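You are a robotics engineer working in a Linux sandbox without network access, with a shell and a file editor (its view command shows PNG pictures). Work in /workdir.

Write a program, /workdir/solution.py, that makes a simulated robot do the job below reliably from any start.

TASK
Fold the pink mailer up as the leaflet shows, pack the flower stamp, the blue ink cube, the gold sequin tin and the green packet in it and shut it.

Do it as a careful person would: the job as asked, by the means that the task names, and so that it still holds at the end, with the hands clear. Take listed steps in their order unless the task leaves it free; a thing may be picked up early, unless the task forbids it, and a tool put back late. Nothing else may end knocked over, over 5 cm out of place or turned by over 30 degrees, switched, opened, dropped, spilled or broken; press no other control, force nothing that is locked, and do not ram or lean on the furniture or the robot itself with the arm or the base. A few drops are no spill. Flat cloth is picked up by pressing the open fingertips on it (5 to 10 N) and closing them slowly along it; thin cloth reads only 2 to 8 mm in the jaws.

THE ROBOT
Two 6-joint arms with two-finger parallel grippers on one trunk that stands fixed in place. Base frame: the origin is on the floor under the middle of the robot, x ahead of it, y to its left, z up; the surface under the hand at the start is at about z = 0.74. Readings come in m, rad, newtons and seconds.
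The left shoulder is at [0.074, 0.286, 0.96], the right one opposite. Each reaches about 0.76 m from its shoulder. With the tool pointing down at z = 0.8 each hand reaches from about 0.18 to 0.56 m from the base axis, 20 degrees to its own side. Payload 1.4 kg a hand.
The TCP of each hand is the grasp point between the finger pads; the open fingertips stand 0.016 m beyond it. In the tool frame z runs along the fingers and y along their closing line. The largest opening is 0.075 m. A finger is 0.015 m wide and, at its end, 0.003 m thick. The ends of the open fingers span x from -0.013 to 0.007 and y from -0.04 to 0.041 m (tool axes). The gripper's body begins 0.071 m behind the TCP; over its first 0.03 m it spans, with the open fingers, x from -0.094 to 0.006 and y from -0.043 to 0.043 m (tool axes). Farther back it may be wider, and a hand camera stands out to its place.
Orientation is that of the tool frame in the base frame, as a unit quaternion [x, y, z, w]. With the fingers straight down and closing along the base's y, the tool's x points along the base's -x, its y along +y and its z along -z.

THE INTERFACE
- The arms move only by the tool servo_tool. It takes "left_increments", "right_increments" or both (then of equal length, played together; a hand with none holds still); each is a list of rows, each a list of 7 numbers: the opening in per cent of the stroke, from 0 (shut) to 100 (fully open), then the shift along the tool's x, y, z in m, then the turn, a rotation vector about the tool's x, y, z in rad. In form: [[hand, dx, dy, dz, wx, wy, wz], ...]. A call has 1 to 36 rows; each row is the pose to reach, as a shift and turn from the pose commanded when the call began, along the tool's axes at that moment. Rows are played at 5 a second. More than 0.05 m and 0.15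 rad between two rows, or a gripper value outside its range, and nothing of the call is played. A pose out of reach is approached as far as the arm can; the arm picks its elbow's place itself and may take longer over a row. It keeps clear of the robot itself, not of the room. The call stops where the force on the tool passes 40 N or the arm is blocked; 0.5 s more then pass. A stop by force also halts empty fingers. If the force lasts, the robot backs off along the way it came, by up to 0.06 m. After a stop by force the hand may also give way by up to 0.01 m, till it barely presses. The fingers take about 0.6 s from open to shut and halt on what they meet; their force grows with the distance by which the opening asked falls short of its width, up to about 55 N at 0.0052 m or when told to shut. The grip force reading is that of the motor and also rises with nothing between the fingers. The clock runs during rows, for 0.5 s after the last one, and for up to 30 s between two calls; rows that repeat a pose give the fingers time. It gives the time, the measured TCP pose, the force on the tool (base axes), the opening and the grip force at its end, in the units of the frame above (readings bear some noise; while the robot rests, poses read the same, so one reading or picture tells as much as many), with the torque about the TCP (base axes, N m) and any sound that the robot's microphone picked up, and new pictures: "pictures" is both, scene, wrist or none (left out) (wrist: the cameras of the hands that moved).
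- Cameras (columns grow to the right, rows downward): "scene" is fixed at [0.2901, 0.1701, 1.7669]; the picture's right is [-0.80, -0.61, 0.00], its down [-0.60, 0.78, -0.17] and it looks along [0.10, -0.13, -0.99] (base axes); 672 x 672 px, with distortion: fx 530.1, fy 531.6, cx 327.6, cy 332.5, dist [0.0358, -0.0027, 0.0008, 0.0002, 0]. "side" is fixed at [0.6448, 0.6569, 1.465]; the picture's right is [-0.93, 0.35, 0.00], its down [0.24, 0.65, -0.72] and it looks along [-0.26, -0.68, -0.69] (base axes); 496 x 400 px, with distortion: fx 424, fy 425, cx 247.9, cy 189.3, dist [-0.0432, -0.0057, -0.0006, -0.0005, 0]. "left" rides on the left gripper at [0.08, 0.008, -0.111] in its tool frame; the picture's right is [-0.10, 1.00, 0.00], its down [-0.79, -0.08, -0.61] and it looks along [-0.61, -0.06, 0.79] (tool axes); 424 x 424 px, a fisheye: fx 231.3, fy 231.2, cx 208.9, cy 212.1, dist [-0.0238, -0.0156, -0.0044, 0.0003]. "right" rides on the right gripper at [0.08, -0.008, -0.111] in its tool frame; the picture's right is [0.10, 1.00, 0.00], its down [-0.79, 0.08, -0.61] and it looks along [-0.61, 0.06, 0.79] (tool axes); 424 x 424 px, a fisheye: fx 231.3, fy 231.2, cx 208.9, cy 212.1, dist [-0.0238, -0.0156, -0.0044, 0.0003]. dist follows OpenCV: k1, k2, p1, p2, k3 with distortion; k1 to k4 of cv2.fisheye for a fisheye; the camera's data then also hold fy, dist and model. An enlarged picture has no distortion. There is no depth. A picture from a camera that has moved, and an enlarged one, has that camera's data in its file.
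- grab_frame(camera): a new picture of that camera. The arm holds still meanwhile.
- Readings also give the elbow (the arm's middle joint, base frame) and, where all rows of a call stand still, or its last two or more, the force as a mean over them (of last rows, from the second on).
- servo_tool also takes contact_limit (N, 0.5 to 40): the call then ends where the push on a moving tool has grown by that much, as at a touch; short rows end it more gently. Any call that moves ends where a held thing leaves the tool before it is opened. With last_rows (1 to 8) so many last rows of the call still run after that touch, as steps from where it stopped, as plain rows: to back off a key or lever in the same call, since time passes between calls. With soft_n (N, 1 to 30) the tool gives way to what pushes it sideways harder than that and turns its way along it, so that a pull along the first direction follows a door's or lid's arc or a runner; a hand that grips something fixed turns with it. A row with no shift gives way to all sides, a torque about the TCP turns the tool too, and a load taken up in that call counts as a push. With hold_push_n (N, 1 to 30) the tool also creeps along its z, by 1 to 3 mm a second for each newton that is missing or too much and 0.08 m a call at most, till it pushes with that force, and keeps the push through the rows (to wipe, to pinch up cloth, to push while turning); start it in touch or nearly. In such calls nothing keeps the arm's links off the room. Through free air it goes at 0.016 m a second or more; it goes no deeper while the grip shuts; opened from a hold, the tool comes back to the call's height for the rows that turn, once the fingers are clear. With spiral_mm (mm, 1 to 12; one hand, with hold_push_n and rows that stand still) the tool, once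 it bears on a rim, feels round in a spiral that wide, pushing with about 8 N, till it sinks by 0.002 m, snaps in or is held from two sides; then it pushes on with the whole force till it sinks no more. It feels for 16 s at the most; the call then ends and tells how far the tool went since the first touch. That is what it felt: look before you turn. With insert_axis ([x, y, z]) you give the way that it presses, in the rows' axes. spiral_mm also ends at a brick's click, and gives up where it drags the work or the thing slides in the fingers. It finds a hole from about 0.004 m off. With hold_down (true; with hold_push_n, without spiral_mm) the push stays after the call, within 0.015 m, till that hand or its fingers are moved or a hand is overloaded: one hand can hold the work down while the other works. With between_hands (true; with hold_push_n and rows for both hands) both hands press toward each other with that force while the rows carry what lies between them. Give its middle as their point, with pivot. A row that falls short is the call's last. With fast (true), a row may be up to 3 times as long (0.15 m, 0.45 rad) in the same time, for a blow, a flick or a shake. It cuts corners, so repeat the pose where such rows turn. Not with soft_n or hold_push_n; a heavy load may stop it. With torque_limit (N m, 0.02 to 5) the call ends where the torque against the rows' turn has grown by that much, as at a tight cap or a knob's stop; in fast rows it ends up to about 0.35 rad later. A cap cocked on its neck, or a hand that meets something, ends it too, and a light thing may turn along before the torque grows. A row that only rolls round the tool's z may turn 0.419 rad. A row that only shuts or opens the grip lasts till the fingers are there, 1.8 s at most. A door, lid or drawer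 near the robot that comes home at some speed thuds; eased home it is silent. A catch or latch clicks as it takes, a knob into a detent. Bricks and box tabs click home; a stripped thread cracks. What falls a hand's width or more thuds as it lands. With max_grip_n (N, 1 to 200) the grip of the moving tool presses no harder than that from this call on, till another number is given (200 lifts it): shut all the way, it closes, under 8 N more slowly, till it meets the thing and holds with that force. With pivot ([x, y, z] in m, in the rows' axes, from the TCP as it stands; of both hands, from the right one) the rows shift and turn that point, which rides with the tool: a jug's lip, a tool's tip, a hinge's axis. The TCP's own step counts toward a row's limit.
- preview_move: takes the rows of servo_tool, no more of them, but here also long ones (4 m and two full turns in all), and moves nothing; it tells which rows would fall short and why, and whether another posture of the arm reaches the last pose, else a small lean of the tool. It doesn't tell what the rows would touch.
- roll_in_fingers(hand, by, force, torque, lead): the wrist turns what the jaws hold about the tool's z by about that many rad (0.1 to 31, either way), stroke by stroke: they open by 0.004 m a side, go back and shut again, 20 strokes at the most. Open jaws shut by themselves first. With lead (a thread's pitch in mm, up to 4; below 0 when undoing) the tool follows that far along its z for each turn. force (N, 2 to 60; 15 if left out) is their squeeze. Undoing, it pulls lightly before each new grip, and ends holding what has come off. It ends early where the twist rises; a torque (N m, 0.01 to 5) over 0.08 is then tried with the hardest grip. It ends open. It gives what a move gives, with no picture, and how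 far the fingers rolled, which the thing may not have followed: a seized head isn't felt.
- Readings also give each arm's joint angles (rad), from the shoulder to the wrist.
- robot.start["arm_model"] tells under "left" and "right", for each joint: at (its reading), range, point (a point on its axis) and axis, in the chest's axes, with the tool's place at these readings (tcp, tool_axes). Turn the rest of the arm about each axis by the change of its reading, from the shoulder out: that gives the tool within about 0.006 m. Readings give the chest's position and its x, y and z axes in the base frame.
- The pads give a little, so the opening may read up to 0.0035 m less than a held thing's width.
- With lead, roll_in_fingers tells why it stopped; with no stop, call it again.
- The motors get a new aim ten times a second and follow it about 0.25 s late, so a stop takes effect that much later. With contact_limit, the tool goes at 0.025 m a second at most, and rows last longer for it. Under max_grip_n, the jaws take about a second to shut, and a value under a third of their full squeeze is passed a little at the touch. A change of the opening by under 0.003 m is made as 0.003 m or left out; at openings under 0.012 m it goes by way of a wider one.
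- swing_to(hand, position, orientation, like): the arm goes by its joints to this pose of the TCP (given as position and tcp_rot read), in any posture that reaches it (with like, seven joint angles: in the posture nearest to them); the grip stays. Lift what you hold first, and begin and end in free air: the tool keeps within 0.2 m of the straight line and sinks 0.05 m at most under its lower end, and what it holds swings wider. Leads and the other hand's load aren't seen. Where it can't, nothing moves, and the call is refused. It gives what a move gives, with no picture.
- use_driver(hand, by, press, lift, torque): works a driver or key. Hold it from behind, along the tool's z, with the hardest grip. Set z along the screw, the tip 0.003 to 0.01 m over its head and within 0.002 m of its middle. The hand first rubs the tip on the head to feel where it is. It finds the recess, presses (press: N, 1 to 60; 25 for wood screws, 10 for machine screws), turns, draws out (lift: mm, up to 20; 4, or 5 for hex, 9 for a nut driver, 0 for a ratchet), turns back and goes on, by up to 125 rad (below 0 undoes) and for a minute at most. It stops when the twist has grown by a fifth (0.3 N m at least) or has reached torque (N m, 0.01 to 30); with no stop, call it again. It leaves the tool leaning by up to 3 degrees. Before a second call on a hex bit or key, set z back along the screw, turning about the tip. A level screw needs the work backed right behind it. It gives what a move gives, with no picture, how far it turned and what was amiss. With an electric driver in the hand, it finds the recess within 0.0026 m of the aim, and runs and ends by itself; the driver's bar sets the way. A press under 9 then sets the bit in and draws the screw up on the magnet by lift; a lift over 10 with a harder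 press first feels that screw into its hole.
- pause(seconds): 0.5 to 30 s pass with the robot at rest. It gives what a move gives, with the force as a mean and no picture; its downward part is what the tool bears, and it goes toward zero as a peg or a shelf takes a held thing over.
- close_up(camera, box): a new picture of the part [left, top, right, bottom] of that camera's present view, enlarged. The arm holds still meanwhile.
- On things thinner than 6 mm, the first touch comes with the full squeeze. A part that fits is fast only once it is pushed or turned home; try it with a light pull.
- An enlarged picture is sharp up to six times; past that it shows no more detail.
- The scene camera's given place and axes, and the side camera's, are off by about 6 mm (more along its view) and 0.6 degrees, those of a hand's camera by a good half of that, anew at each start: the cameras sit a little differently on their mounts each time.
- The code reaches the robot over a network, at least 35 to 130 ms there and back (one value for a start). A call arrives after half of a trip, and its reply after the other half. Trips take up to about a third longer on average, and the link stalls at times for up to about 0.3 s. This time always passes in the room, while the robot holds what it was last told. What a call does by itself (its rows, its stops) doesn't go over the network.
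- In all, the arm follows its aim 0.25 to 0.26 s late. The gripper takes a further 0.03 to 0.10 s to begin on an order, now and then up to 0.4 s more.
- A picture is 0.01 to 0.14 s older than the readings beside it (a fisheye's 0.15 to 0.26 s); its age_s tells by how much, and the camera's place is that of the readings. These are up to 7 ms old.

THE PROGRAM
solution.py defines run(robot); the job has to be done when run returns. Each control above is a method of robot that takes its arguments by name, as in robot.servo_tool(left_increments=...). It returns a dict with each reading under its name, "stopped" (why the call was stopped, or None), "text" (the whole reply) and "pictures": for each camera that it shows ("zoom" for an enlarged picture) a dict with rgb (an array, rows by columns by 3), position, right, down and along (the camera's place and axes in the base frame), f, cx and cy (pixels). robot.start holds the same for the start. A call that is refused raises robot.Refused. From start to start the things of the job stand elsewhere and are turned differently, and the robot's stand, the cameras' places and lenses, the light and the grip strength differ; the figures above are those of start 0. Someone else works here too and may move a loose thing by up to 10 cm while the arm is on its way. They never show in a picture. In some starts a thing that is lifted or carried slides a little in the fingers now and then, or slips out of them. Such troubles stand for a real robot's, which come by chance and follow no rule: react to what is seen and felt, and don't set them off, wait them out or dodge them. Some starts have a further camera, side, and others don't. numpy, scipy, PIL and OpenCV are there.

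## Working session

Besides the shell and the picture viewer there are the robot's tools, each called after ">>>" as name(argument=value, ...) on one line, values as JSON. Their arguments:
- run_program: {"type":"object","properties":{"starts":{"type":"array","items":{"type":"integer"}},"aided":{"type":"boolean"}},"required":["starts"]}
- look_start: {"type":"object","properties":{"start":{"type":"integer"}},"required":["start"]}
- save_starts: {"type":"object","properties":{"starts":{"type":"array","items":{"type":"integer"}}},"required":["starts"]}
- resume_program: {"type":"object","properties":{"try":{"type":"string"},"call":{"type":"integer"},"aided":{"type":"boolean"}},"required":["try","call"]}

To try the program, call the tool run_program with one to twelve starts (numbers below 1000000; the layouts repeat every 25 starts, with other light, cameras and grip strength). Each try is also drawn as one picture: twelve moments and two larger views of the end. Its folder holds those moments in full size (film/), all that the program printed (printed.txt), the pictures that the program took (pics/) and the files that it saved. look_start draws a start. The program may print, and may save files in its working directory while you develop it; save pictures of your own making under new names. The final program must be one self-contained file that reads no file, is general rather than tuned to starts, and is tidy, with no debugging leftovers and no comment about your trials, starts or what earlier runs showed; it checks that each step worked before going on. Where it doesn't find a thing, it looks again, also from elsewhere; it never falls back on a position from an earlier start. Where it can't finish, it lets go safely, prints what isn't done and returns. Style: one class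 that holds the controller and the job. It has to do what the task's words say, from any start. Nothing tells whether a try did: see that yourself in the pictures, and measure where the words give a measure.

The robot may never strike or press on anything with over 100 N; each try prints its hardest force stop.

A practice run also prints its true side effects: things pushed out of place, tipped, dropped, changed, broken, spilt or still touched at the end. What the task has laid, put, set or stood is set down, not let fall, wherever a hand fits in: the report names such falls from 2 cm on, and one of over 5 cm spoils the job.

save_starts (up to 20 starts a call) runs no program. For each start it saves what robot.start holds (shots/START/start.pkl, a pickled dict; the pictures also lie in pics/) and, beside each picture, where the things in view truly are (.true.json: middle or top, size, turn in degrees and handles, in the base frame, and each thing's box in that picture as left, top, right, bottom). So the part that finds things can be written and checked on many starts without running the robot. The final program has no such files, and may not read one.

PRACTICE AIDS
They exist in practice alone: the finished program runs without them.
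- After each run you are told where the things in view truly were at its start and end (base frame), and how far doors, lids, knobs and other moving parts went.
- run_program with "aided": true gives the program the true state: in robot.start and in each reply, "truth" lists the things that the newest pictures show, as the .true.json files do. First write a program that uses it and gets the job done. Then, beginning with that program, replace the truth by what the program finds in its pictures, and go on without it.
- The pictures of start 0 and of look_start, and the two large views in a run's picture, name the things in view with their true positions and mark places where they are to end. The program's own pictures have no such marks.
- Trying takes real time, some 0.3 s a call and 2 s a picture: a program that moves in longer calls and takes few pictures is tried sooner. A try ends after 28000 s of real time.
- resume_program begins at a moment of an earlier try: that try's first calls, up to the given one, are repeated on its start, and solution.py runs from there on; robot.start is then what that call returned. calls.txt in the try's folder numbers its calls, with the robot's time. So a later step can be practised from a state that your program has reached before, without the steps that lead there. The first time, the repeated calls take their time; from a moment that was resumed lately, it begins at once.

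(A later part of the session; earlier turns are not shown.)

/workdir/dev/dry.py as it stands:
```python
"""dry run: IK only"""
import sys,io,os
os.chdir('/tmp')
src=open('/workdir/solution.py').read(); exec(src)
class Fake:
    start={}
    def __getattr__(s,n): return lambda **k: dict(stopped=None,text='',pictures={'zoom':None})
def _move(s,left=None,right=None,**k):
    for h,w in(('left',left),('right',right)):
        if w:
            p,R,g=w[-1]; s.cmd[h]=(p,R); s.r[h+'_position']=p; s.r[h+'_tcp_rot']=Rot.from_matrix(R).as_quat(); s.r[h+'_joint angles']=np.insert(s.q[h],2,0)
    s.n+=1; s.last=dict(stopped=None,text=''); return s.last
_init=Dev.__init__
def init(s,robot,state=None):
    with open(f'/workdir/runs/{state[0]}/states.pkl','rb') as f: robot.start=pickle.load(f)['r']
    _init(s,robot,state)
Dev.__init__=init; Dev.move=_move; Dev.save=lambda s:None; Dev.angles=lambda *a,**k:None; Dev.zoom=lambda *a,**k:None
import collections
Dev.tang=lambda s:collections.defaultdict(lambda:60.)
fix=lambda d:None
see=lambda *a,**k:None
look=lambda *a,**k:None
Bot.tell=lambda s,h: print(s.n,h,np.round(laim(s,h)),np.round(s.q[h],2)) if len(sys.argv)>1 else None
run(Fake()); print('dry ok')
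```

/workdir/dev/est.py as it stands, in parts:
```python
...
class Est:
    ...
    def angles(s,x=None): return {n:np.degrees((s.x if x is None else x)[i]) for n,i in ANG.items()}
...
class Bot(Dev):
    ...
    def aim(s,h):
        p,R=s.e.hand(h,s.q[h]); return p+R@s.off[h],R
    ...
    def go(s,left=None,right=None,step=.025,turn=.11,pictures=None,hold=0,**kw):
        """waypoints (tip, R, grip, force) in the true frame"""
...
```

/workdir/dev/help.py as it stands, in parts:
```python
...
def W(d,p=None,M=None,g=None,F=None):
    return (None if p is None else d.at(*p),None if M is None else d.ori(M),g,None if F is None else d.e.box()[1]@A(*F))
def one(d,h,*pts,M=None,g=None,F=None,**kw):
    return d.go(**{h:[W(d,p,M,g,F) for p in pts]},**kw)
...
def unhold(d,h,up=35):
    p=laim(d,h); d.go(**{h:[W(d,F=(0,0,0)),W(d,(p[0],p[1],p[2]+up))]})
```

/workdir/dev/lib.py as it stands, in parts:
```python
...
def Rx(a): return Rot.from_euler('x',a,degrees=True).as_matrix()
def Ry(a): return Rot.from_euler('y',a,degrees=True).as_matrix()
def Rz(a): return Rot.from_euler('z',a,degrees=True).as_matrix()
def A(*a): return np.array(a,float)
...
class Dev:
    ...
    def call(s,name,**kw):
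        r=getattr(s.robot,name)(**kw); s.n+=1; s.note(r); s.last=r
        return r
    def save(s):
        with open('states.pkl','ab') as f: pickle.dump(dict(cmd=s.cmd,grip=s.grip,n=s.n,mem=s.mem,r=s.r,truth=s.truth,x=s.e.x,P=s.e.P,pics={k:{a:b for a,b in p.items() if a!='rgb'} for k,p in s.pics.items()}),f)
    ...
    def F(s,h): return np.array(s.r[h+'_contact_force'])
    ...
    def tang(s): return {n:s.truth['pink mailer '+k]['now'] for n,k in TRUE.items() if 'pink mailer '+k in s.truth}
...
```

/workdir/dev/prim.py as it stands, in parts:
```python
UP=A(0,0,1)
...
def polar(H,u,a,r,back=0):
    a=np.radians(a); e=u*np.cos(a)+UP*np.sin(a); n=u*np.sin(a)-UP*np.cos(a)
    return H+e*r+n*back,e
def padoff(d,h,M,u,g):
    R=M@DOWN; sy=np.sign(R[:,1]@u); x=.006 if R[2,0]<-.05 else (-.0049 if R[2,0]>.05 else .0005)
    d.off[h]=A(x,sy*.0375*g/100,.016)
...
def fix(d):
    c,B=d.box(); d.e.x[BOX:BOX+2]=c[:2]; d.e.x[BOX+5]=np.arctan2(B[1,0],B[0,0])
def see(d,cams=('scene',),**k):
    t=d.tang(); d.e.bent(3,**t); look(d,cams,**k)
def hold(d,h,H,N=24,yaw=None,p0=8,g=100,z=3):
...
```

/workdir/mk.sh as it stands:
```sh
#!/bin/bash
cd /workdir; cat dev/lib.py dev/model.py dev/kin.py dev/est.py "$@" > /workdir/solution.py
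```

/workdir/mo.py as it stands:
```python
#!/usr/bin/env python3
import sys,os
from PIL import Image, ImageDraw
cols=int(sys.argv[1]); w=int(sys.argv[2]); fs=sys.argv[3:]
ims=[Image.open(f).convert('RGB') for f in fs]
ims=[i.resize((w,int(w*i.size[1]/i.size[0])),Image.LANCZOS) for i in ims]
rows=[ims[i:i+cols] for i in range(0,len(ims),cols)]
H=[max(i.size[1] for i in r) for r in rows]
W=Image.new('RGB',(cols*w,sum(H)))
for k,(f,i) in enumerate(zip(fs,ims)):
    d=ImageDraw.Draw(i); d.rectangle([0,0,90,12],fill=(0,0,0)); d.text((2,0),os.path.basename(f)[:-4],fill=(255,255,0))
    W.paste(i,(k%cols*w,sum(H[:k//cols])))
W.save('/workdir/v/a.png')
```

```bash
cd /workdir; cat runs/063*/printed.txt | cut -c1-170 | head -62
```

```text
   look [(539, 365), (425, 292), (409, 317)] [0.4071 0.1175 0.74  ] 5.16
#80 t=183.4 r tip=[-65.4 -54.6  30.6] err=[ 1.8  0.4 -1.4] rot=0.3 F=[-0.4 -0.3  0.6] gap=40.3
#81 t=187.1 r tip=[-61.7 -53.3  29.9] err=[ 2.   1.7 -2.1] rot=0.1 F=[0.2 0.9 0.2] gap=2.5
#82 t=187.9 r tip=[-64.3 -54.3  27.3] err=[-0.5  0.7 -4.7] rot=0.1 F=[-1.1 -0.   7.1] gap=2.5
   ang: front=85.8 back=74.2 fearL=-1.2 bearL=-1.1* wingL=13.0* fearR=-1.2 bearR=0.6 | [0.407, 0.118, 0.742] 5.0 0
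#83 t=192.7 l tip=[ 98.8 130.1  21.7] err=[ 0.2  2.7 -2.3] rot=0.2 F=[ 1.2  1.1 -0.8] gap=0.0
#84 t=195.9 l tip=[ 30.6 100.7  38.9] err=[ 3.2 -0.1 -3.5] rot=0.6 F=[ 1.3  1.7 -0.8] gap=0.0
   ang: front=85.9 back=82.6 fearL=-1.2 bearL=86.7 wingL=13.0 fearR=-1.2 bearR=0.6* | [0.407, 0.118, 0.741] 6.0 0
#85 t=197.9 l tip=[53.  59.8 39.2] err=[ 2.9 -0.8 -2. ] rot=0.8 F=[-0.3  1.5  0.7] gap=0.0
   ang: front=85.8 back=61.2 fearL=-1.2 bearL=149.1 wingL=13.0 fearR=-1.2 bearR=0.6* | [0.407, 0.117, 0.741] 5.0 0
#87 t=206.7 l tip=[ 31.7 139.9 111. ] err=[-0.1 -0.6 -5. ] rot=0.6 F=[ 1.2 -0.3 -1.8] gap=0.0
   ang: front=85.7 back=61.2* fearL=-1.2 bearL=87.0 wingL=13.0 fearR=-1.2 bearR=0.6* | [0.407, 0.117, 0.741] 5.0 0
#88 t=211.5 l tip=[-96.8 123.8  28.5] err=[-0.9 -1.  -0.7] rot=0.2 F=[-0.  -0.4  0.7] gap=0.0
#89 t=213.7 l tip=[-23.   97.8  32.7] err=[-3.3 -1.  -1.8] rot=0.7 F=[-1.6  2.   1.3] gap=0.0
   ang: front=85.7 back=61.2* fearL=95.2 bearL=87.0 wingL=13.0* fearR=-1.2 bearR=0.6 | [0.41, 0.116, 0.741] 4.0 0
#90 t=215.4 l tip=[-43.5  58.5  28.9] err=[-5.3 -0.2 -4.3] rot=1.2 F=[ 1.3  1.1 -0.5] gap=0.0
   ang: front=85.6 back=61.8 fearL=162.8 bearL=87.0 wingL=13.0* fearR=-1.2 bearR=0.6* | [0.41, 0.116, 0.741] 4.0 0
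#92 t=223.4 l tip=[-23.7 138.4 105.6] err=[ 0.  -0.2 -3.6] rot=0.3 F=[ 0.8 -0.7 -0.9] gap=0.0
   ang: front=85.6 back=61.8* fearL=95.5 bearL=87.0 wingL=13.1 fearR=-1.1 bearR=0.6* | [0.409, 0.116, 0.741] 4.0 0
#93 t=225.6 l tip=[-64.7  54.2  29. ] err=[-1.  -0.8 -3. ] rot=0.2 F=[-0.4 -0.1  1.7] gap=39.8
#94 t=228.4 l tip=[-63.9  55.5  28.5] err=[-0.1  0.5 -3.5] rot=0.3 F=[ 0.6  0.6 -0.3] gap=2.5
#95 t=229.2 l tip=[-64.7  55.5  28. ] err=[-0.9  0.5 -4. ] rot=0.3 F=[-0.   0.8  8. ] gap=2.5
   ang: front=85.8 back=61.8* fearL=95.5 bearL=86.9 wingL=13.1* fearR=-1.1 bearR=0.6 | [0.409, 0.116, 0.742] 5.0 0
#96 t=232.2 r tip=[ -40.5 -150.7  127.4] err=[-0.5 -0.7 -2.6] rot=0.6 F=[-1.   0.3 -0.2] gap=33.3
   ang: front=85.9 back=61.8* fearL=95.5 bearL=86.9 wingL=13.1* fearR=-1.1 bearR=0.6* | [0.409, 0.116, 0.742] 5.0 0
#97 t=237.0 r tip=[ 103.6 -126.4   24.3] err=[1.4 1.  0.3] rot=0.4 F=[-2.2 -0.8 -0.3] gap=0.0
#98 t=240.2 r tip=[ 36.6 -99.7  46.2] err=[-0.3  1.1 -2.5] rot=0.2 F=[-0.5 -0.6 -1.1] gap=0.0
   ang: front=85.8 back=61.8* fearL=95.4 bearL=86.9 wingL=13.1* fearR=-1.1 bearR=86.1 | [0.409, 0.116, 0.742] 5.0 0
#99 t=242.1 r tip=[ 60.4 -59.4  42. ] err=[ 1.5  1.3 -0.7] rot=0.3 F=[-1.6 -2.4  0.9] gap=0.0
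   ang: front=85.7 back=58.6 fearL=95.4 bearL=86.9 wingL=13.1* fearR=-1.1* bearR=153.6 | [0.409, 0.116, 0.741] 5.0 0
#101 t=250.9 r tip=[  39.8 -139.7  117.3] err=[-1.2  0.8 -4.2] rot=0.2 F=[ 0.7  0.  -1.6] gap=0.0
   ang: front=85.7 back=58.6* fearL=95.4 bearL=86.9 wingL=13.1* fearR=-1.1 bearR=89.8 | [0.409, 0.116, 0.742] 5.0 0
#102 t=255.7 r tip=[ -96.2 -123.7   26.6] err=[-0.2  1.1 -2.6] rot=0.3 F=[-1.4 -0.6  0.2] gap=0.0
#103 t=257.9 r tip=[-23.7 -96.9  32.5] err=[-4.   1.9 -2. ] rot=0.8 F=[-2.7 -1.3 -0.3] gap=0.0
   ang: front=85.6 back=58.6* fearL=95.4 bearL=86.9 wingL=13.1* fearR=95.7 bearR=89.8 | [0.412, 0.118, 0.741] 7.0 0
#104 t=259.7 r tip=[-43.7 -59.1  30.1] err=[-5.4 -0.3 -3.1] rot=1.2 F=[ 1.2 -0.7 -0.6] gap=0.0
   ang: front=85.5 back=58.6* fearL=95.4 bearL=86.9 wingL=13.1* fearR=161.7 bearR=89.8 | [0.412, 0.118, 0.741] 6.0 0
#106 t=267.6 r tip=[ -24.8 -136.8  106.6] err=[-1.1  1.9 -2.6] rot=0.3 F=[ 1.3 -0.4 -1.2] gap=0.0
   ang: front=85.6 back=58.6* fearL=95.4 bearL=86.9 wingL=13.1* fearR=94.7 bearR=89.8 | [0.411, 0.118, 0.741] 6.0 0
#107 t=272.1 r tip=[  -7.2 -255.9    9.9] err=[ 0.8 -0.9 -2.1] rot=0.3 F=[-0.5  0.1  0.4] gap=0.0
#108 t=273.2 l tip=[-62.   59.4  33.2] err=[ 1.7  0.2 -3.8] rot=0.7 F=[-0.9 -0.4  0.1] gap=2.5
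   ang: front=85.6 back=59.7 fearL=95.3 bearL=86.9 fearR=94.7* bearR=89.8* outerR=0.1 topR=-0.3 innerR=0.2 | [0.411, 0.118, 0.753] 6.0 6
#109 t=274.8 r tip=[  -7.6 -213.7    7.6] err=[ 0.5  0.3 -1.4] rot=0.2 F=[-1.1  0.7 -0.2] gap=0.0
#110 t=276.2 l tip=[-63.4  54.3  30.1] err=[ 0.3 -0.7 -1.9] rot=0.4 F=[-0.   0.6  0.2] gap=2.5
   ang: front=85.2 back=59.7* fearL=95.3 bearL=86.9 fearR=94.7 bearR=89.8 outerR=8.2 topR=4.1 innerR=3.5 | [0.411, 0.117, 0.742] 6.0 1
#111 t=279.2 l tip=[-40.1 149.3 128.6] err=[-0.1 -0.7 -1.4] rot=0.4 F=[-0.1 -0.4 -0.1] gap=33.3
   ang: front=85.2* back=59.7* fearL=93.5 bearL=86.9 fearR=94.6 bearR=89.7 outerR=3.2 topR=2.5 innerR=2.4 | [0.41, 0.122, 0.749] 6.0 7
#112 t=281.2 l tip=[-1.2 94.5 73.2] err=[-1.2 -0.3 -2.8] rot=0.2 F=[-0.7 -0.1  0.8] gap=75.0
   ang: front=85.2* back=59.7* fearL=93.7 bearL=86.9 fearR=94.6 bearR=89.7* outerR=2.7 topR=2.1 innerR=2.1 | [0.411, 0.124, 0.749] 6.0 7
#113 t=283.4 l tip=[-0.5 95.1 58.9] err=[-0.5  0.3 -3.1] rot=0.2 F=[-1.2 -0.2  0.8] gap=33.6
   ang: front=85.2* back=59.7* fearL=95.9 bearL=87.0 fearR=94.6 bearR=89.7* outerR=3.0 topR=2.0 innerR=1.9 | [0.411, 0.125, 0.744] 6.0 1
#114 t=285.0 l tip=[-0.8 94.7 54.1] err=[-0.8 -0.1 -1.9] rot=0.2 F=[-0.4 -0.6  1.3] gap=15.7
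   ang: front=80.3 back=59.7* fearL=96.0 bearL=87.0 fearR=94.6 bearR=89.7* outerR=2.7 topR=1.9 innerR=1.8 | [0.411, 0.127, 0.743] 6.0 1
#115 t=286.0 l tip=[-0.8 94.7 52.3] err=[-0.8 -0.1 -1.7] rot=0.2 F=[-0.4  0.5  0.4] gap=15.7
   ang: front=80.3 back=59.7* fearL=97.5 bearL=87.0 fearR=94.6 bearR=89.7* outerR=2.8 topR=1.9 innerR=1.8 | [0.411, 0.127, 0.743] 6.0 1
#116 t=286.9 l tip=[-0.5 94.8 50.9] err=[-0.4 -0.  -1.1] rot=0.2 F=[0.1 0.2 1. ] gap=15.7
   ang: front=80.3 back=59.7* fearL=98.8 bearL=87.0 fearR=94.6 bearR=89.7* outerR=2.8 topR=1.9 innerR=1.8 | [0.411, 0.127, 0.743] 6.0 1
#117 t=287.9 l tip=[ 0.8 93.9 48.4] err=[ 0.8 -0.9 -1.6] rot=0.2 F=[-0.3 -0.7  1.7] gap=15.7
   ang: front=81.3 back=59.7* fearL=102.0 bearL=87.0 fearR=94.6 bearR=89.7* outerR=2.9 topR=1.9 innerR=1.8 | [0.411, 0.127, 0.743] 6.0 1
#118 t=288.9 l tip=[ 1.3 93.9 46.4] err=[ 1.3 -0.9 -1.6] rot=0.3 F=[0.3 0.2 1.6] gap=15.7
   ang: front=81.8 back=59.7* fearL=104.5 bearL=87.0 fearR=94.6 bearR=89.7* outerR=3.0 topR=1.9 innerR=1.8 | [0.411, 0.127, 0.743] 6.0 1
#119 t=289.9 l tip=[ 1.2 93.5 44.2] err=[ 1.2 -1.3 -1.8] rot=0.3 F=[-0.6  0.6  1.3] gap=15.7
```

```bash
cd /workdir; P=runs/063_start12/pics; ls $P/*.png | tail -14 | tr '\n' ' '; python3 mo.py 3 460 $(ls $P/*left.png | tail -8 | head -4) $(ls $P/*left.png | tail -1) runs/063_start12/film/$(ls runs/063_start12/film | tail -1); ls runs/063_start12/film
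```

```text
runs/063_start12/pics/141_left.png runs/063_start12/pics/141_scene.png runs/063_start12/pics/142_right.png runs/063_start12/pics/143_left.png runs/063_start12/pics/144_left.png runs/063_start12/pics/144_scene.png runs/063_start12/pics/145_left.png runs/063_start12/pics/146_left.png runs/063_start12/pics/147_left.png runs/063_start12/pics/148_left.png runs/063_start12/pics/149_left.png runs/063_start12/pics/150_left.png runs/063_start12/pics/151_left.png runs/063_start12/pics/152_left.png 00_178s.png
01_180s.png
02_203s.png
03_207s.png
04_221s.png
05_223s.png
06_248s.png
07_251s.png
08_265s.png
09_268s.png
10_279s.png
11_290s.png
```

View /workdir/v/a.png

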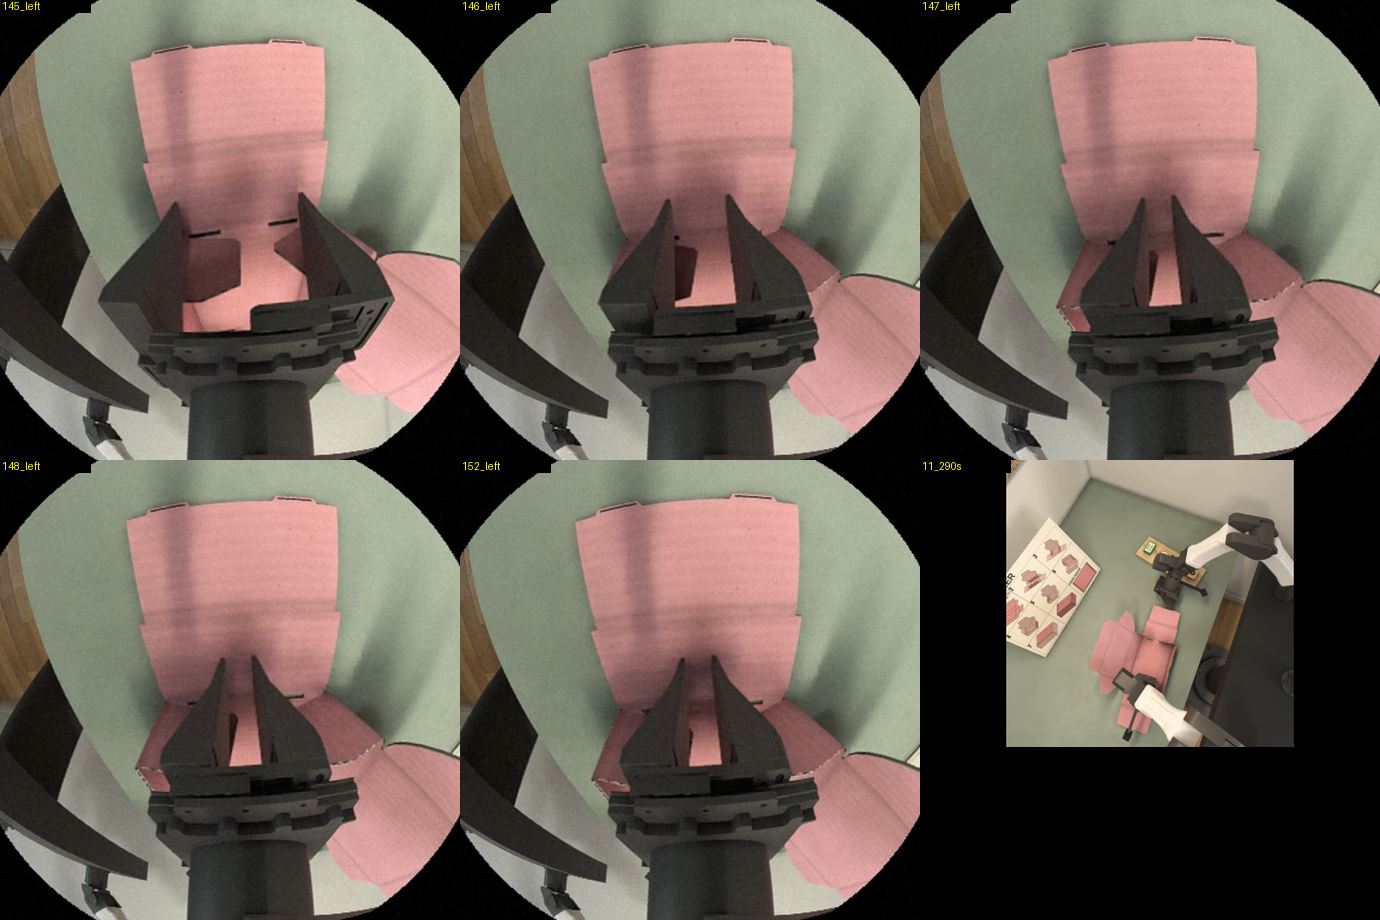

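```bash
cd /workdir; sed -n '/^def run/,$p' runs/042_start12/solution.py; grep -n "^def over" -A7 runs/042_start12/solution.py | head -12; grep -n "^#" runs/052_start12/printed.txt | cut -c1-130 | head -24
```

```text
def run(robot):
    d=Bot(robot,('041_start12',65)); O='front back lid wingL wingR fearL bearL'; h='left'
    hold(d,'right',(0,-212),yaw=90,p0=30,N=27)
    d.off[h]=A(0,0,.016); a0=d.tang()['back']-18
    Mf=lambda a:Rx(np.interp(a,(90,160),(-50,-22)))@Ry(-5)
    def w(a): return W(d,polar(A(61.5,np.interp(a,(60,95),(66,50)),1.5),X,a,np.interp(a,(50,110,155),(120,100,56)),3)[0],Mf(a))
    P=polar(A(61.5,66,1.5),X,a0,120)[0]
    one(d,h,P+A(0,70,10),M=Mf(0)); one(d,h,P,step=.012)
    for lo,hi in((a0,90),(90,140),(140,168)):
        d.go(left=[w(a) for a in np.linspace(lo,hi,7)[1:]],step=.015,pictures='wrist'); d.angles(O)
    d.call('pause',seconds=2)
    d.go(left=[w(a) for a in np.linspace(168,70,10)[1:]],step=.02); one(d,h,(100,200,120),(-60,200,120),pictures='both'); d.angles(O)
    see(d,('left','right','scene'))
    one(d,h,(-110,100,90),M=Ry(-18)@Rz(-90))
    scoop(d,h,A(-61.5,25,1.5),-X,62.8,Ry(-18)@Rz(-90),d.tang()['front'],165,O,N=2,wait=2)
    d.save()
503:def over(d,h,H,u,a0,top,r0,r1,Mf,O,y=None,wait=2,back=3):
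504-    """closed fingers push a flap from a0 to top"""
505-    def w(a,b=back):
506-        t=np.clip((a-a0)/(top-a0),0,1); return W(d,polar(H,u,a,r0+(r1-r0)*t,b)[0],Mf(t),0)
507-    d.go(**{h:[w(a) for a in np.linspace(a0,top,14)]},step=.012,pictures='both',hold=1); d.angles(O)
508-    if wait: d.call('pause',seconds=wait)
509-    return w
510-def mir(h,M): S=np.diag([1,SG[h],1]); return S@M@S
1:#39 t=84.7 l tip=[195.9 142.2  12.2] err=[-0.1 -0.8 -3.5] rot=0.2 F=[-2.7 -0.4  0.2] gap=26.9
2:#40 t=86.1 l tip=[194.4 109.9  13.6] err=[-1.6 -1.1 -2.1] rot=0.3 F=[ 3.7  0.5 -0.4] gap=26.9
3:#41 t=89.3 l tip=[194.8 107.8  17.1] err=[-1.2 -1.6 -1.6] rot=0.6 F=[-1.  -0.5  1.2] gap=2.8
6:#42 t=91.4 r tip=[149.4 -52.6  46.8] err=[-0.6 -2.6 -5.2] rot=0.4 F=[-2.  -1.7 -0.2] gap=75.0
7:#43 t=94.3 r tip=[-93.6 -14.9  12.1] err=[1.4 0.1 1.1] rot=0.4 F=[-0.6 -0.8  0.9] gap=37.0
8:#44 t=95.9 r tip=[-97.  -17.8  -0. ] err=[-2.  -2.8 -3. ] rot=0.4 F=[ 0.9 -0.7 21.9] gap=37.0
9:#45 t=100.9 l tip=[  1.7 111.8 243.5] err=[ 3.   2.3 -8. ] rot=1.8 F=[ 2.8  1.5 -2.4] gap=2.8
11:#46 t=103.1 l tip=[137.8 109.8 159.4] err=[-2.1  0.3 -2. ] rot=0.7 F=[-1.8  0.3 -0.3] gap=2.8
12:#47 t=104.7 r tip=[-95.4 -15.1  51.2] err=[-0.4 -0.1 -1.8] rot=0.5 F=[ 1.7  1.5 -0.5] gap=37.0
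13:#48 t=107.5 l tip=[192.5 109.3  29.9] err=[-1.5 -0.2 -0.5] rot=0.5 F=[-0.8 -0.3 -0.3] gap=2.8
14:#48 t=107.5 r tip=[-39.  -58.4  69. ] err=[ 1.   1.6 -1. ] rot=0.4 F=[ 0.4  0.5 -0. ] gap=75.0
17:#49 t=108.7 r tip=[-24.  -45.9   9.9] err=[-2.  -0.9 -1.1] rot=0.4 F=[-0.  -1.4  0.7] gap=75.0
18:#50 t=110.4 r tip=[-25.2 -46.7   0.5] err=[-3.2 -1.7 -2.5] rot=0.7 F=[-0.9 -1.4 15.5] gap=75.0
19:#51 t=111.3 r tip=[-26.7 -48.8  -1.3] err=[-4.6 -3.8 -4.3] rot=0.7 F=[-2.4 -1.6 23.4] gap=75.0
21:#52 t=115.5 l tip=[ 62.6 126.4 128.1] err=[ 2.1 11.  -9.4] rot=2.9 F=[ 4.8  1.8 -5.8] gap=2.8
23:#53 t=118.3 l tip=[150.8 115.1  93.9] err=[-3.1  2.  -7.5] rot=1.7 F=[ 0.3  0.5 -1.9] gap=2.8
25:#54 t=120.3 r tip=[-22.8 -46.6  60.3] err=[-0.8 -1.6 -2.7] rot=0.3 F=[-0.5  0.7 -1.3] gap=75.0
26:#55 t=123.2 r tip=[   0.9 -205.3   59.2] err=[ 0.9 -0.3 -0.8] rot=0.2 F=[-2.1 -0.3 -0.2] gap=75.0
29:#56 t=124.4 r tip=[   0.3 -213.8   10.3] err=[ 0.3 -1.8 -0.7] rot=0.2 F=[-1.3  0.4  0.2] gap=75.0
30:#57 t=126.0 r tip=[  -1.8 -213.1    0.4] err=[-1.8 -1.1 -2.6] rot=0.2 F=[ 2.8 -2.4 15.5] gap=74.8
31:#58 t=126.9 r tip=[  -5.8 -214.6   -2.3] err=[-5.8 -2.6 -5.3] rot=0.7 F=[ 2.8 -1.6 21.8] gap=74.8
32:#59 t=127.8 r tip=[  -6.6 -215.    -3. ] err=[-6.6 -3.  -6. ] rot=1.2 F=[ 0.1 -1.3 24.7] gap=74.5
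33:#60 t=132.6 l tip=[-32.3 124.6  94.8] err=[ 0.3  9.2 -4.2] rot=3.0 F=[ 3.1  1.4 -0. ] gap=2.8
35:#61 t=136.0 l tip=[ 98.8 119.8 124.5] err=[-3.7  4.9 -6.7] rot=2.5 F=[-2.3  1.2  0.3] gap=2.8
```

```bash
cd /workdir; cat >> dev/prim2.py <<'E'
def crush(d,h,w,a0,O,N=12):
    for a in np.arange(a0,a0+25,3):
        d.go(**{h:[w(a)]},hold=1,pictures='wrist'); d.angles(O)
        if d.F(h)[2]>N: break
    d.call('pause',seconds=7); return a
def back(d,O):
    h='left'; d.off[h]=A(0,0,.016); a0=d.tang()['back']-16
    Mf=lambda a:Rx(np.interp(a,(90,150),(-50,-22)))@Ry(-5)
    def w(a,F=1,out=0):
        return W(d,polar(A(61.5,np.interp(a,(70,110),(70,40))+out,1.5),X,a,np.interp(a,(60,100,135),(75,60,54)),6)[0],Mf(a),0,Ry(-a)@UP*F*np.interp(a,(70,135),(0,3.5)))
    d.go(left=[w(a0,0,110)]); d.go(left=[w(a0,0)],step=.015,pictures='wrist'); d.angles(O)
    for lo,hi in((a0,100),(100,142)):
        d.go(left=[w(a) for a in np.linspace(lo,hi,7)[1:]],step=.012,pictures='wrist'); d.angles(O)
    top=crush(d,h,w,145,O)
    d.go(left=[w(a,0) for a in np.linspace(top,66,10)[1:]]+[w(66,0,110)],step=.02,pictures='both'); d.angles(O)
def front(d,O):
    h='left'; M=Rx(-33)@Ry(-18)@Rz(-90); H=A(-61.5,48,1.5)
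    unhold(d,'right',90)
    d.go(left=[W(d,(-20,190,120)),W(d,(-60,150,140),M,40)],right=[W(d,(10,-100,110),Rz(90)@Ry(-42),10)],pictures='both')
    fix(d); see(d,('left','right','scene'))
    hold(d,'right',(14,-42),yaw=90,p0=42,N=27,g=10)
    padoff(d,h,M,-X,40); a0=d.tang()['front']; E,_=polar(H,-X,a0,62.8,1.5); T=E+A(3,0,-12)
    one(d,h,T-X*22+UP*30,T-X*16,M=M,g=40); one(d,h,T,step=.006)
    def w(a,F=1): return W(d,polar(H,-X,a,np.interp(a,(20,70),(56,54)),1.5)[0]+UP*3,F=Ry(a)@UP*F*np.interp(a,(20,60,135),(0,2,3.5)))
    d.go(left=[w(a) for a in np.linspace(a0-5,90,8)],step=.01,pictures='wrist'); d.angles(O)
    d.go(left=[w(a) for a in np.linspace(90,138,7)[1:]],step=.01,pictures='wrist',hold=1); d.angles(O)
    top=crush(d,h,w,142,O)
    d.go(left=[w(a,0) for a in np.linspace(top,66,8)]+[W(d,polar(H,-X,60,80,14)[0]+UP*10)],step=.015,pictures='wrist',hold=1); d.angles(O)
    unhold(d,'right',90)
    d.go(left=[W(d,(-60,190,130))],right=[W(d,(-40,-120,110))],pictures='both'); fix(d); d.angles(O)
E
cat > dev/e44.py <<'E'
def run(robot):
    d=Bot(robot,('052_start12',60)); O='front back lid wingL fearL bearL fearR bearR'; P0=12; M=Rx(-50)@Ry(-P0); G=A(196,87.4,1.5)+Rx(38)@A(0,28,0)
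    def lid(b,wing=2,F=0):
        T=Ry(-b)@Rx(wing-38)
        return W(d,A(61.5,0,3)+Ry(-b)@(A(0,87.4,0)+Rx(wing-38)@(G-A(61.5,87.4,1.5))),T@M@Ry(np.interp(b,(5,90),(0,P0+52))),None,Ry(-b)@UP*F)
    d.go(left=[lid(b,wg) for b,wg in((125,-5),(115,-12),(105,-20),(100,-28))],step=.02,pictures='wrist',hold=1); d.angles(O)
    d.go(left=[lid(b,wg) for b,wg in((90,-15),(80,-5),(70,0))],step=.02,pictures='wrist'); d.angles(O)
    d.go(left=[W(d,g=50)],hold=2,max_grip_n=200)
    p,R=d.aim('left'); d.go(left=[(p-R[:,2]*.05,)],pictures='both'); d.angles(O)
    fix(d); back(d,O); front(d,O); d.save()
E
./mk.sh dev/help.py dev/prim.py dev/prim2.py dev/e44.py; python3 dev/dry.py
```

```text
   gave way 2.6
   gave way 5.9
   posture right 0
dry ok
```

>>> resume_program(try="052_start12", call=60, aided=true)

```text
start 12: the program ran to its end; ended at 209 s after 37 calls; force stops 0; side effects: none; picture: runs/064_start12/film.png
truly, at the start (base frame, m): pink mailer middle [0.445, 0.045, 0.741], turned -89.0 degrees; flower stamp middle [0.395, -0.292, 0.757], turned -95.0 degrees; pink mailer inside top [0.449, 0.045, 0.743], turned -89.0 degrees; blue ink cube middle [0.467, -0.305, 0.757], turned -109.0 degrees; gold sequin tin middle [0.54, -0.319, 0.757], turned -101.0 degrees; green packet middle [0.611, -0.332, 0.757], turned -97.0 degrees; pink mailer front wall middle [0.353, 0.043, 0.741], turned to 0.0 degrees (shut 90.0, open 0.0); pink mailer right front ear middle [0.357, -0.08, 0.741], turned to -0.0 degrees (shut 90.0, open 0.0); pink mailer left front ear middle [0.351, 0.165, 0.741], turned to -0.0 degrees (shut 90.0, open 0.0); pink mailer right outer wall middle [0.449, -0.085, 0.741], turned to 0.0 degrees (shut 90.0, open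 0.0); pink mailer left outer wall middle [0.442, 0.175, 0.741], turned to 0.0 degrees (shut 90.0, open 0.0); swap goods board middle [0.503, -0.312, 0.744], turned -101.0 degrees; pink mailer right inner wall middle [0.45, -0.154, 0.741], turned to 0.0 degrees (shut 90.0, open 0.0); pink mailer right wall top middle [0.449, -0.12, 0.741], turned to 0.0 degrees (shut 90.0, open 0.0); pink mailer left wall top middle [0.441, 0.21, 0.741], turned to 0.0 degrees (shut 90.0, open 0.0); pink mailer left inner wall middle [0.441, 0.244, 0.741], turned to 0.0 degrees (shut 90.0, open 0.0)
truly, at the end (base frame, m): pink mailer middle [0.396, 0.11, 0.741], turned -82.0 degrees; flower stamp middle [0.395, -0.292, 0.757], turned -95.0 degrees; pink mailer inside top [0.4, 0.11, 0.743], turned -82.0 degrees; blue ink cube middle [0.467, -0.305, 0.757], turned -109.0 degrees; gold sequin tin middle [0.54, -0.319, 0.757], turned -101.0 degrees; green packet middle [0.611, -0.332, 0.757], turned -97.0 degrees; pink mailer right front ear middle [0.341, -0.021, 0.771], turned to -15.3 degrees (shut 90.0, open 0.0); pink mailer right outer wall middle [0.414, -0.019, 0.742], turned to 0.0 degrees (shut 90.0, open 0.0); pink mailer right lid wing middle [0.498, 0.012, 0.863], turned to 0.5 degrees (shut 90.0, open 0.0); pink mailer right wall top middle [0.419, -0.054, 0.742], turned to -0.2 degrees (shut 90.0, open 0.0); pink mailer left front ear middle [0.309, 0.22, 0.771], turned to -15.3 degrees (shut 90.0, open 0.0); pink mailer right back ear middle [0.481, -0.002, 0.771], turned to -1.2 degrees (shut 90.0, open 0.0); pink mailer right inner wall middle [0.423, -0.088, 0.742], turned to 0.2 degrees (shut 90.0, open 0.0); pink mailer left inner wall middle [0.369, 0.307, 0.742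], turned to -0.0 degrees (shut 90.0, open 0.0); pink mailer left lid wing middle [0.457, 0.226, 0.865], turned to 30.3 degrees (shut 90.0, open 0.0); pink mailer left wall top middle [0.374, 0.273, 0.742], turned to 0.0 degrees (shut 90.0, open 0.0)
truly, parts that move: pink mailer front wall turns from 90 (shut) to 0 (open) degrees: 0 at the start, 0 to 148 on the way, 83.4 at the end; pink mailer right front ear turns from 90 (shut) to 0 (open) degrees: -0 at the start, -32.2 to 0.9 on the way, -15.3 at the end; pink mailer left front ear turns from 90 (shut) to 0 (open) degrees: -0 at the start, -32.2 to -0 on the way, -15.3 at the end; pink mailer right outer wall turns from 90 (shut) to 0 (open) degrees: 0 at the start, 0 to 3.3 on the way, 0 at the end; pink mailer left outer wall turns from 90 (shut) to 0 (open) degrees: 0 at the start, -0.9 to 0.6 on the way, 0 at the end; pink mailer right inner wall turns from 90 (shut) to 0 (open) degrees: 0 at the start, 0 to 0.4 on the way, 0.2 at the end; pink mailer right wall top turns from 90 (shut) to 0 (open) degrees: 0 at the start, -0.4 to 1.1 on the way, -0.2 at the end; pink mailer left wall top turns from 90 (shut) to 0 (open) degrees: 0 at the start, -0.1 to 0 on the way, 0 at the end
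   8.7] err=[ 0.3  0.4 -2.3] rot=0.2 F=[-1.7  0.1  0.3] gap=7.3
#83 t=180.1 r tip=[ 11.7 -42.7   0.2] err=[-2.3 -0.7 -2.8] rot=0.4 F=[-0.5 -2.  17.6] gap=7.6
#84 t=181.1 r tip=[  8.5 -44.7  -2.9] err=[-5.4 -2.6 -6. ] rot=0.8 F=[ 0.5 -2.  21.8] gap=7.6
#85 t=181.9 r tip=[  7.3 -45.2  -4.6] err=[-6.7 -3.2 -7.6] rot=0.9 F=[ 0.4 -3.3 24.2] gap=7.6
#86 t=184.3 l tip=[-128.8   46.2   18.9] err=[-0.4 -1.8 -2.8] rot=0.4 F=[ 1.  -0.   0.9] gap=30.2
#87 t=185.4 l tip=[-115.2   47.7   18.1] err=[-2.8 -0.4 -3.6] rot=0.5 F=[-2.3  0.2  0.3] gap=30.5
#88 t=187.6 l tip=[-65.2  48.4  56.2] err=[-2.2  0.4 -2.3] rot=0.4 F=[-4.2  1.5 -0.2] gap=30.5
   ang: front=85.7 back=77.9 lid=0.5 fearL=-0.0 bearL=-1.2* wingL=30.4* fearR=0.8 bearR=-1.2 | [0.396, 0.109, 0.741] 8.0 0
#89 t=189.6 l tip=[-22.8  48.4  39.7] err=[-0.4  0.4 -2.1] rot=0.3 F=[-3.1  1.9  4.6] gap=30.5
   ang: front=136.1 back=77.9 lid=0.5* fearL=-2.8 bearL=-1.2 wingL=30.4 fearR=-2.8 bearR=-1.2 | [0.396, 0.109, 0.741] 8.0 0
#90 t=190.6 l tip=[-20.7  48.6  37. ] err=[-0.8  0.6 -1.9] rot=0.4 F=[-4.2  1.9  8.1] gap=30.5
   ang: front=139.7 back=77.9 lid=0.5* fearL=-9.6 bearL=-1.2 wingL=30.4 fearR=-9.6 bearR=-1.2 | [0.396, 0.109, 0.741] 8.0 0
#91 t=191.5 l tip=[-19.   48.5  34.9] err=[-0.9  0.5 -1.8] rot=0.2 F=[-4.6  2.6  9.8] gap=30.5
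   ang: front=142.5 back=77.9 lid=0.5* fearL=-16.3 bearL=-1.2 wingL=30.4 fearR=-16.3 bearR=-1.2 | [0.396, 0.109, 0.741] 8.0 0
#92 t=192.5 l tip=[-18.   48.3  32.8] err=[-1.5  0.3 -1.6] rot=0.3 F=[-3.9  2.5  9.9] gap=30.5
   ang: front=145.1 back=77.9 lid=0.5* fearL=-22.9 bearL=-1.2 wingL=30.4* fearR=-22.9 bearR=-1.2 | [0.396, 0.109, 0.741] 8.0 0
#93 t=193.5 l tip=[-17.1  48.7  30.9] err=[-2.1  0.7 -1.1] rot=0.4 F=[-4.9  3.4 13.2] gap=30.2
   ang: front=147.4 back=77.9 lid=0.5* fearL=-28.4 bearL=-1.2 wingL=30.4* fearR=-28.4 bearR=-1.2 | [0.396, 0.109, 0.741] 8.0 0
#95 t=204.3 l tip=[-116.3   48.3   70.7] err=[-2.7  0.3 -3.1] rot=0.2 F=[-0.3 -0.9  0.8] gap=30.2
   ang: front=83.4 back=77.9 lid=0.5 fearL=-15.3 bearL=-1.2* wingL=30.4* fearR=-15.3 bearR=-1.2 | [0.396, 0.109, 0.741] 8.0 0
#96 t=206.7 r tip=[ 15.8 -39.4  90.1] err=[ 1.9  2.6 -2.9] rot=0.4 F=[-0.4  0.2 -1. ] gap=7.3
#97 t=208.7 l tip=[-58.7 191.3 127.4] err=[ 1.3  1.3 -2.6] rot=0.6 F=[-0.6 -0.5 -0.3] gap=30.2
#97 t=208.7 r tip=[ -38.7 -119.8  107. ] err=[ 1.3  0.2 -3. ] rot=0.3 F=[-0.2  0.  -0.7] gap=7.3
   ang: front=83.4* back=77.6* lid=0.5* fearL=-15.3 bearL=-1.2* wingL=30.3 fearR=-15.3 bearR=-1.2 | [0.396, 0.11, 0.741] 8.0 0
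```

```bash
cd /workdir; cat runs/064*/printed.txt | cut -c1-170 | head -36
```

```text
#61 t=135.2 l tip=[ 55.  119.5 134.8] err=[ 3.9  7.3 -3. ] rot=2.2 F=[0.1 3.5 0.7] gap=2.8
   ang: front=32.5* back=41.6* lid=1.9 fearL=0.0* bearL=-0.3 wingL=-24.6 fearR=0.9 bearR=-0.7 | [0.406, 0.117, 0.747] 6.0 3
   gave way 2.6
#62 t=137.6 l tip=[101.9 120.8 124.1] err=[-5.5  5.4 -5.2] rot=2.4 F=[-3.5  1.2 -0.9] gap=2.8
   ang: front=32.5* back=41.6* lid=2.4 fearL=0.0* bearL=-0.3 wingL=3.1 fearR=0.9 bearR=1.1 | [0.407, 0.117, 0.746] 6.0 2
#63 t=139.0 l tip=[106.1 117.3 125.8] err=[-1.4  1.9 -3.5] rot=0.7 F=[-0.7 -0.  -0.1] gap=37.8
   gave way 5.9
#64 t=140.0 l tip=[113.  156.3 153.4] err=[-1.2  1.  -5.3] rot=0.3 F=[2.7 1.6 0.3] gap=37.8
   ang: front=32.5* back=62.8* lid=1.0 fearL=0.0* bearL=-0.3 wingL=3.0 fearR=0.9 bearR=1.1 | [0.407, 0.117, 0.742] 6.0 0
#65 t=143.0 l tip=[115.2 180.2  47.4] err=[-2.   0.2 -4.7] rot=0.2 F=[ 3.3  1.4 -0.6] gap=0.0
#66 t=145.4 l tip=[120.9  74.9  46.4] err=[ 3.6  4.9 -5.7] rot=1.1 F=[2.4 5.  0.4] gap=0.0
   ang: front=32.5* back=41.0 lid=-0.4 fearL=0.0* bearL=-0.3 wingL=45.0 fearR=0.9 bearR=2.7 | [0.408, 0.117, 0.75] 5.0 4
#67 t=147.6 l tip=[59.6 53.  51.3] err=[  2.6   5.5 -10.4] rot=2.5 F=[ 0.9 -1.4 -0.4] gap=0.0
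   ang: front=32.5* back=91.2 lid=0.6 fearL=0.0* bearL=-0.3 wingL=30.5 fearR=0.9 bearR=0.5 | [0.397, 0.107, 0.746] 7.0 2
#68 t=149.3 l tip=[21.2 39.3 35.2] err=[-1.4 -0.7 -4.3] rot=0.5 F=[4.1 0.4 2.8] gap=0.0
   ang: front=32.5* back=135.5 lid=0.6 fearL=0.0* bearL=-1.1 wingL=30.4 fearR=0.9* bearR=-1.0 | [0.397, 0.107, 0.742] 7.0 0
#69 t=150.3 l tip=[21.6 38.4 33.6] err=[ 0.9 -1.6 -3.8] rot=0.9 F=[ 5.6 -0.7  3.8] gap=0.0
   ang: front=32.5* back=136.5 lid=0.6 fearL=0.0* bearL=-2.2 wingL=30.4 fearR=0.9* bearR=-2.2 | [0.397, 0.107, 0.742] 7.0 0
#70 t=151.3 l tip=[22.2 38.3 31.9] err=[ 3.3 -1.7 -3.3] rot=1.3 F=[3.  1.1 4.1] gap=0.0
   ang: front=32.5* back=136.8 lid=0.6 fearL=0.0* bearL=-3.1 wingL=30.4 fearR=0.9* bearR=-3.1 | [0.397, 0.107, 0.742] 7.0 0
#71 t=152.3 l tip=[23.2 37.8 30. ] err=[ 6.  -2.3 -3. ] rot=1.5 F=[3.3 0.8 4. ] gap=0.0
   ang: front=32.5* back=137.4 lid=0.6 fearL=0.0* bearL=-3.9 wingL=30.4 fearR=0.9* bearR=-3.9 | [0.397, 0.107, 0.741] 7.0 0
#72 t=153.3 l tip=[24.5 37.3 28.2] err=[ 9.  -2.7 -2.4] rot=2.4 F=[ 4.5 -0.3  4.2] gap=0.0
   ang: front=32.5* back=138.1 lid=0.6 fearL=0.0* bearL=-4.8 wingL=30.4 fearR=0.9* bearR=-4.8 | [0.397, 0.107, 0.741] 7.0 0
#73 t=154.3 l tip=[26.6 36.8 26. ] err=[12.5 -3.2 -2.2] rot=3.1 F=[4.9 0.3 5.3] gap=0.0
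   ang: front=32.5* back=138.4 lid=0.6 fearL=0.0* bearL=-5.5 wingL=30.4 fearR=0.9* bearR=-5.5 | [0.397, 0.107, 0.741] 7.0 0
#74 t=155.2 l tip=[27.8 36.4 24.2] err=[15.  -3.6 -1.4] rot=3.4 F=[ 5.5 -0.5  5.5] gap=0.0
   ang: front=32.5* back=138.5 lid=0.6 fearL=0.0* bearL=-5.8 wingL=30.4 fearR=0.9* bearR=-5.8 | [0.397, 0.107, 0.741] 7.0 0
#75 t=156.2 l tip=[30.1 36.3 21.7] err=[18.5 -3.7 -1.3] rot=4.4 F=[ 5.5 -0.4  5.7] gap=0.0
   ang: front=32.5* back=138.6 lid=0.6 fearL=0.0* bearL=-6.1 wingL=30.4 fearR=0.9* bearR=-6.1 | [0.396, 0.107, 0.741] 7.0 0
#76 t=157.2 l tip=[31.2 35.5 20.6] err=[20.7 -4.5  0.3] rot=4.8 F=[5.4 1.  6.3] gap=0.0
   ang: front=32.5* back=138.6 lid=0.6 fearL=0.0* bearL=-6.2 wingL=30.4 fearR=0.9* bearR=-6.2 | [0.396, 0.107, 0.741] 8.0 0
#77 t=158.2 l tip=[33.3 35.2 18.7] err=[23.7 -4.8  1. ] rot=5.4 F=[4.9 0.6 6.7] gap=0.0
   ang: front=32.5* back=138.5 lid=0.6 fearL=0.0* bearL=-6.2 wingL=30.4 fearR=0.9* bearR=-6.2 | [0.396, 0.107, 0.741] 8.0 0
#79 t=169.3 l tip=[ 94.1 179.5  63.2] err=[-2.5 -0.5 -2.3] rot=0.2 F=[-1.1 -1.   0.8] gap=0.0
   ang: front=32.5* back=138.4* lid=0.6* fearL=0.0* bearL=-1.2 wingL=30.4 fearR=0.8 bearR=-1.2 | [0.396, 0.107, 0.742] 8.0 0
```

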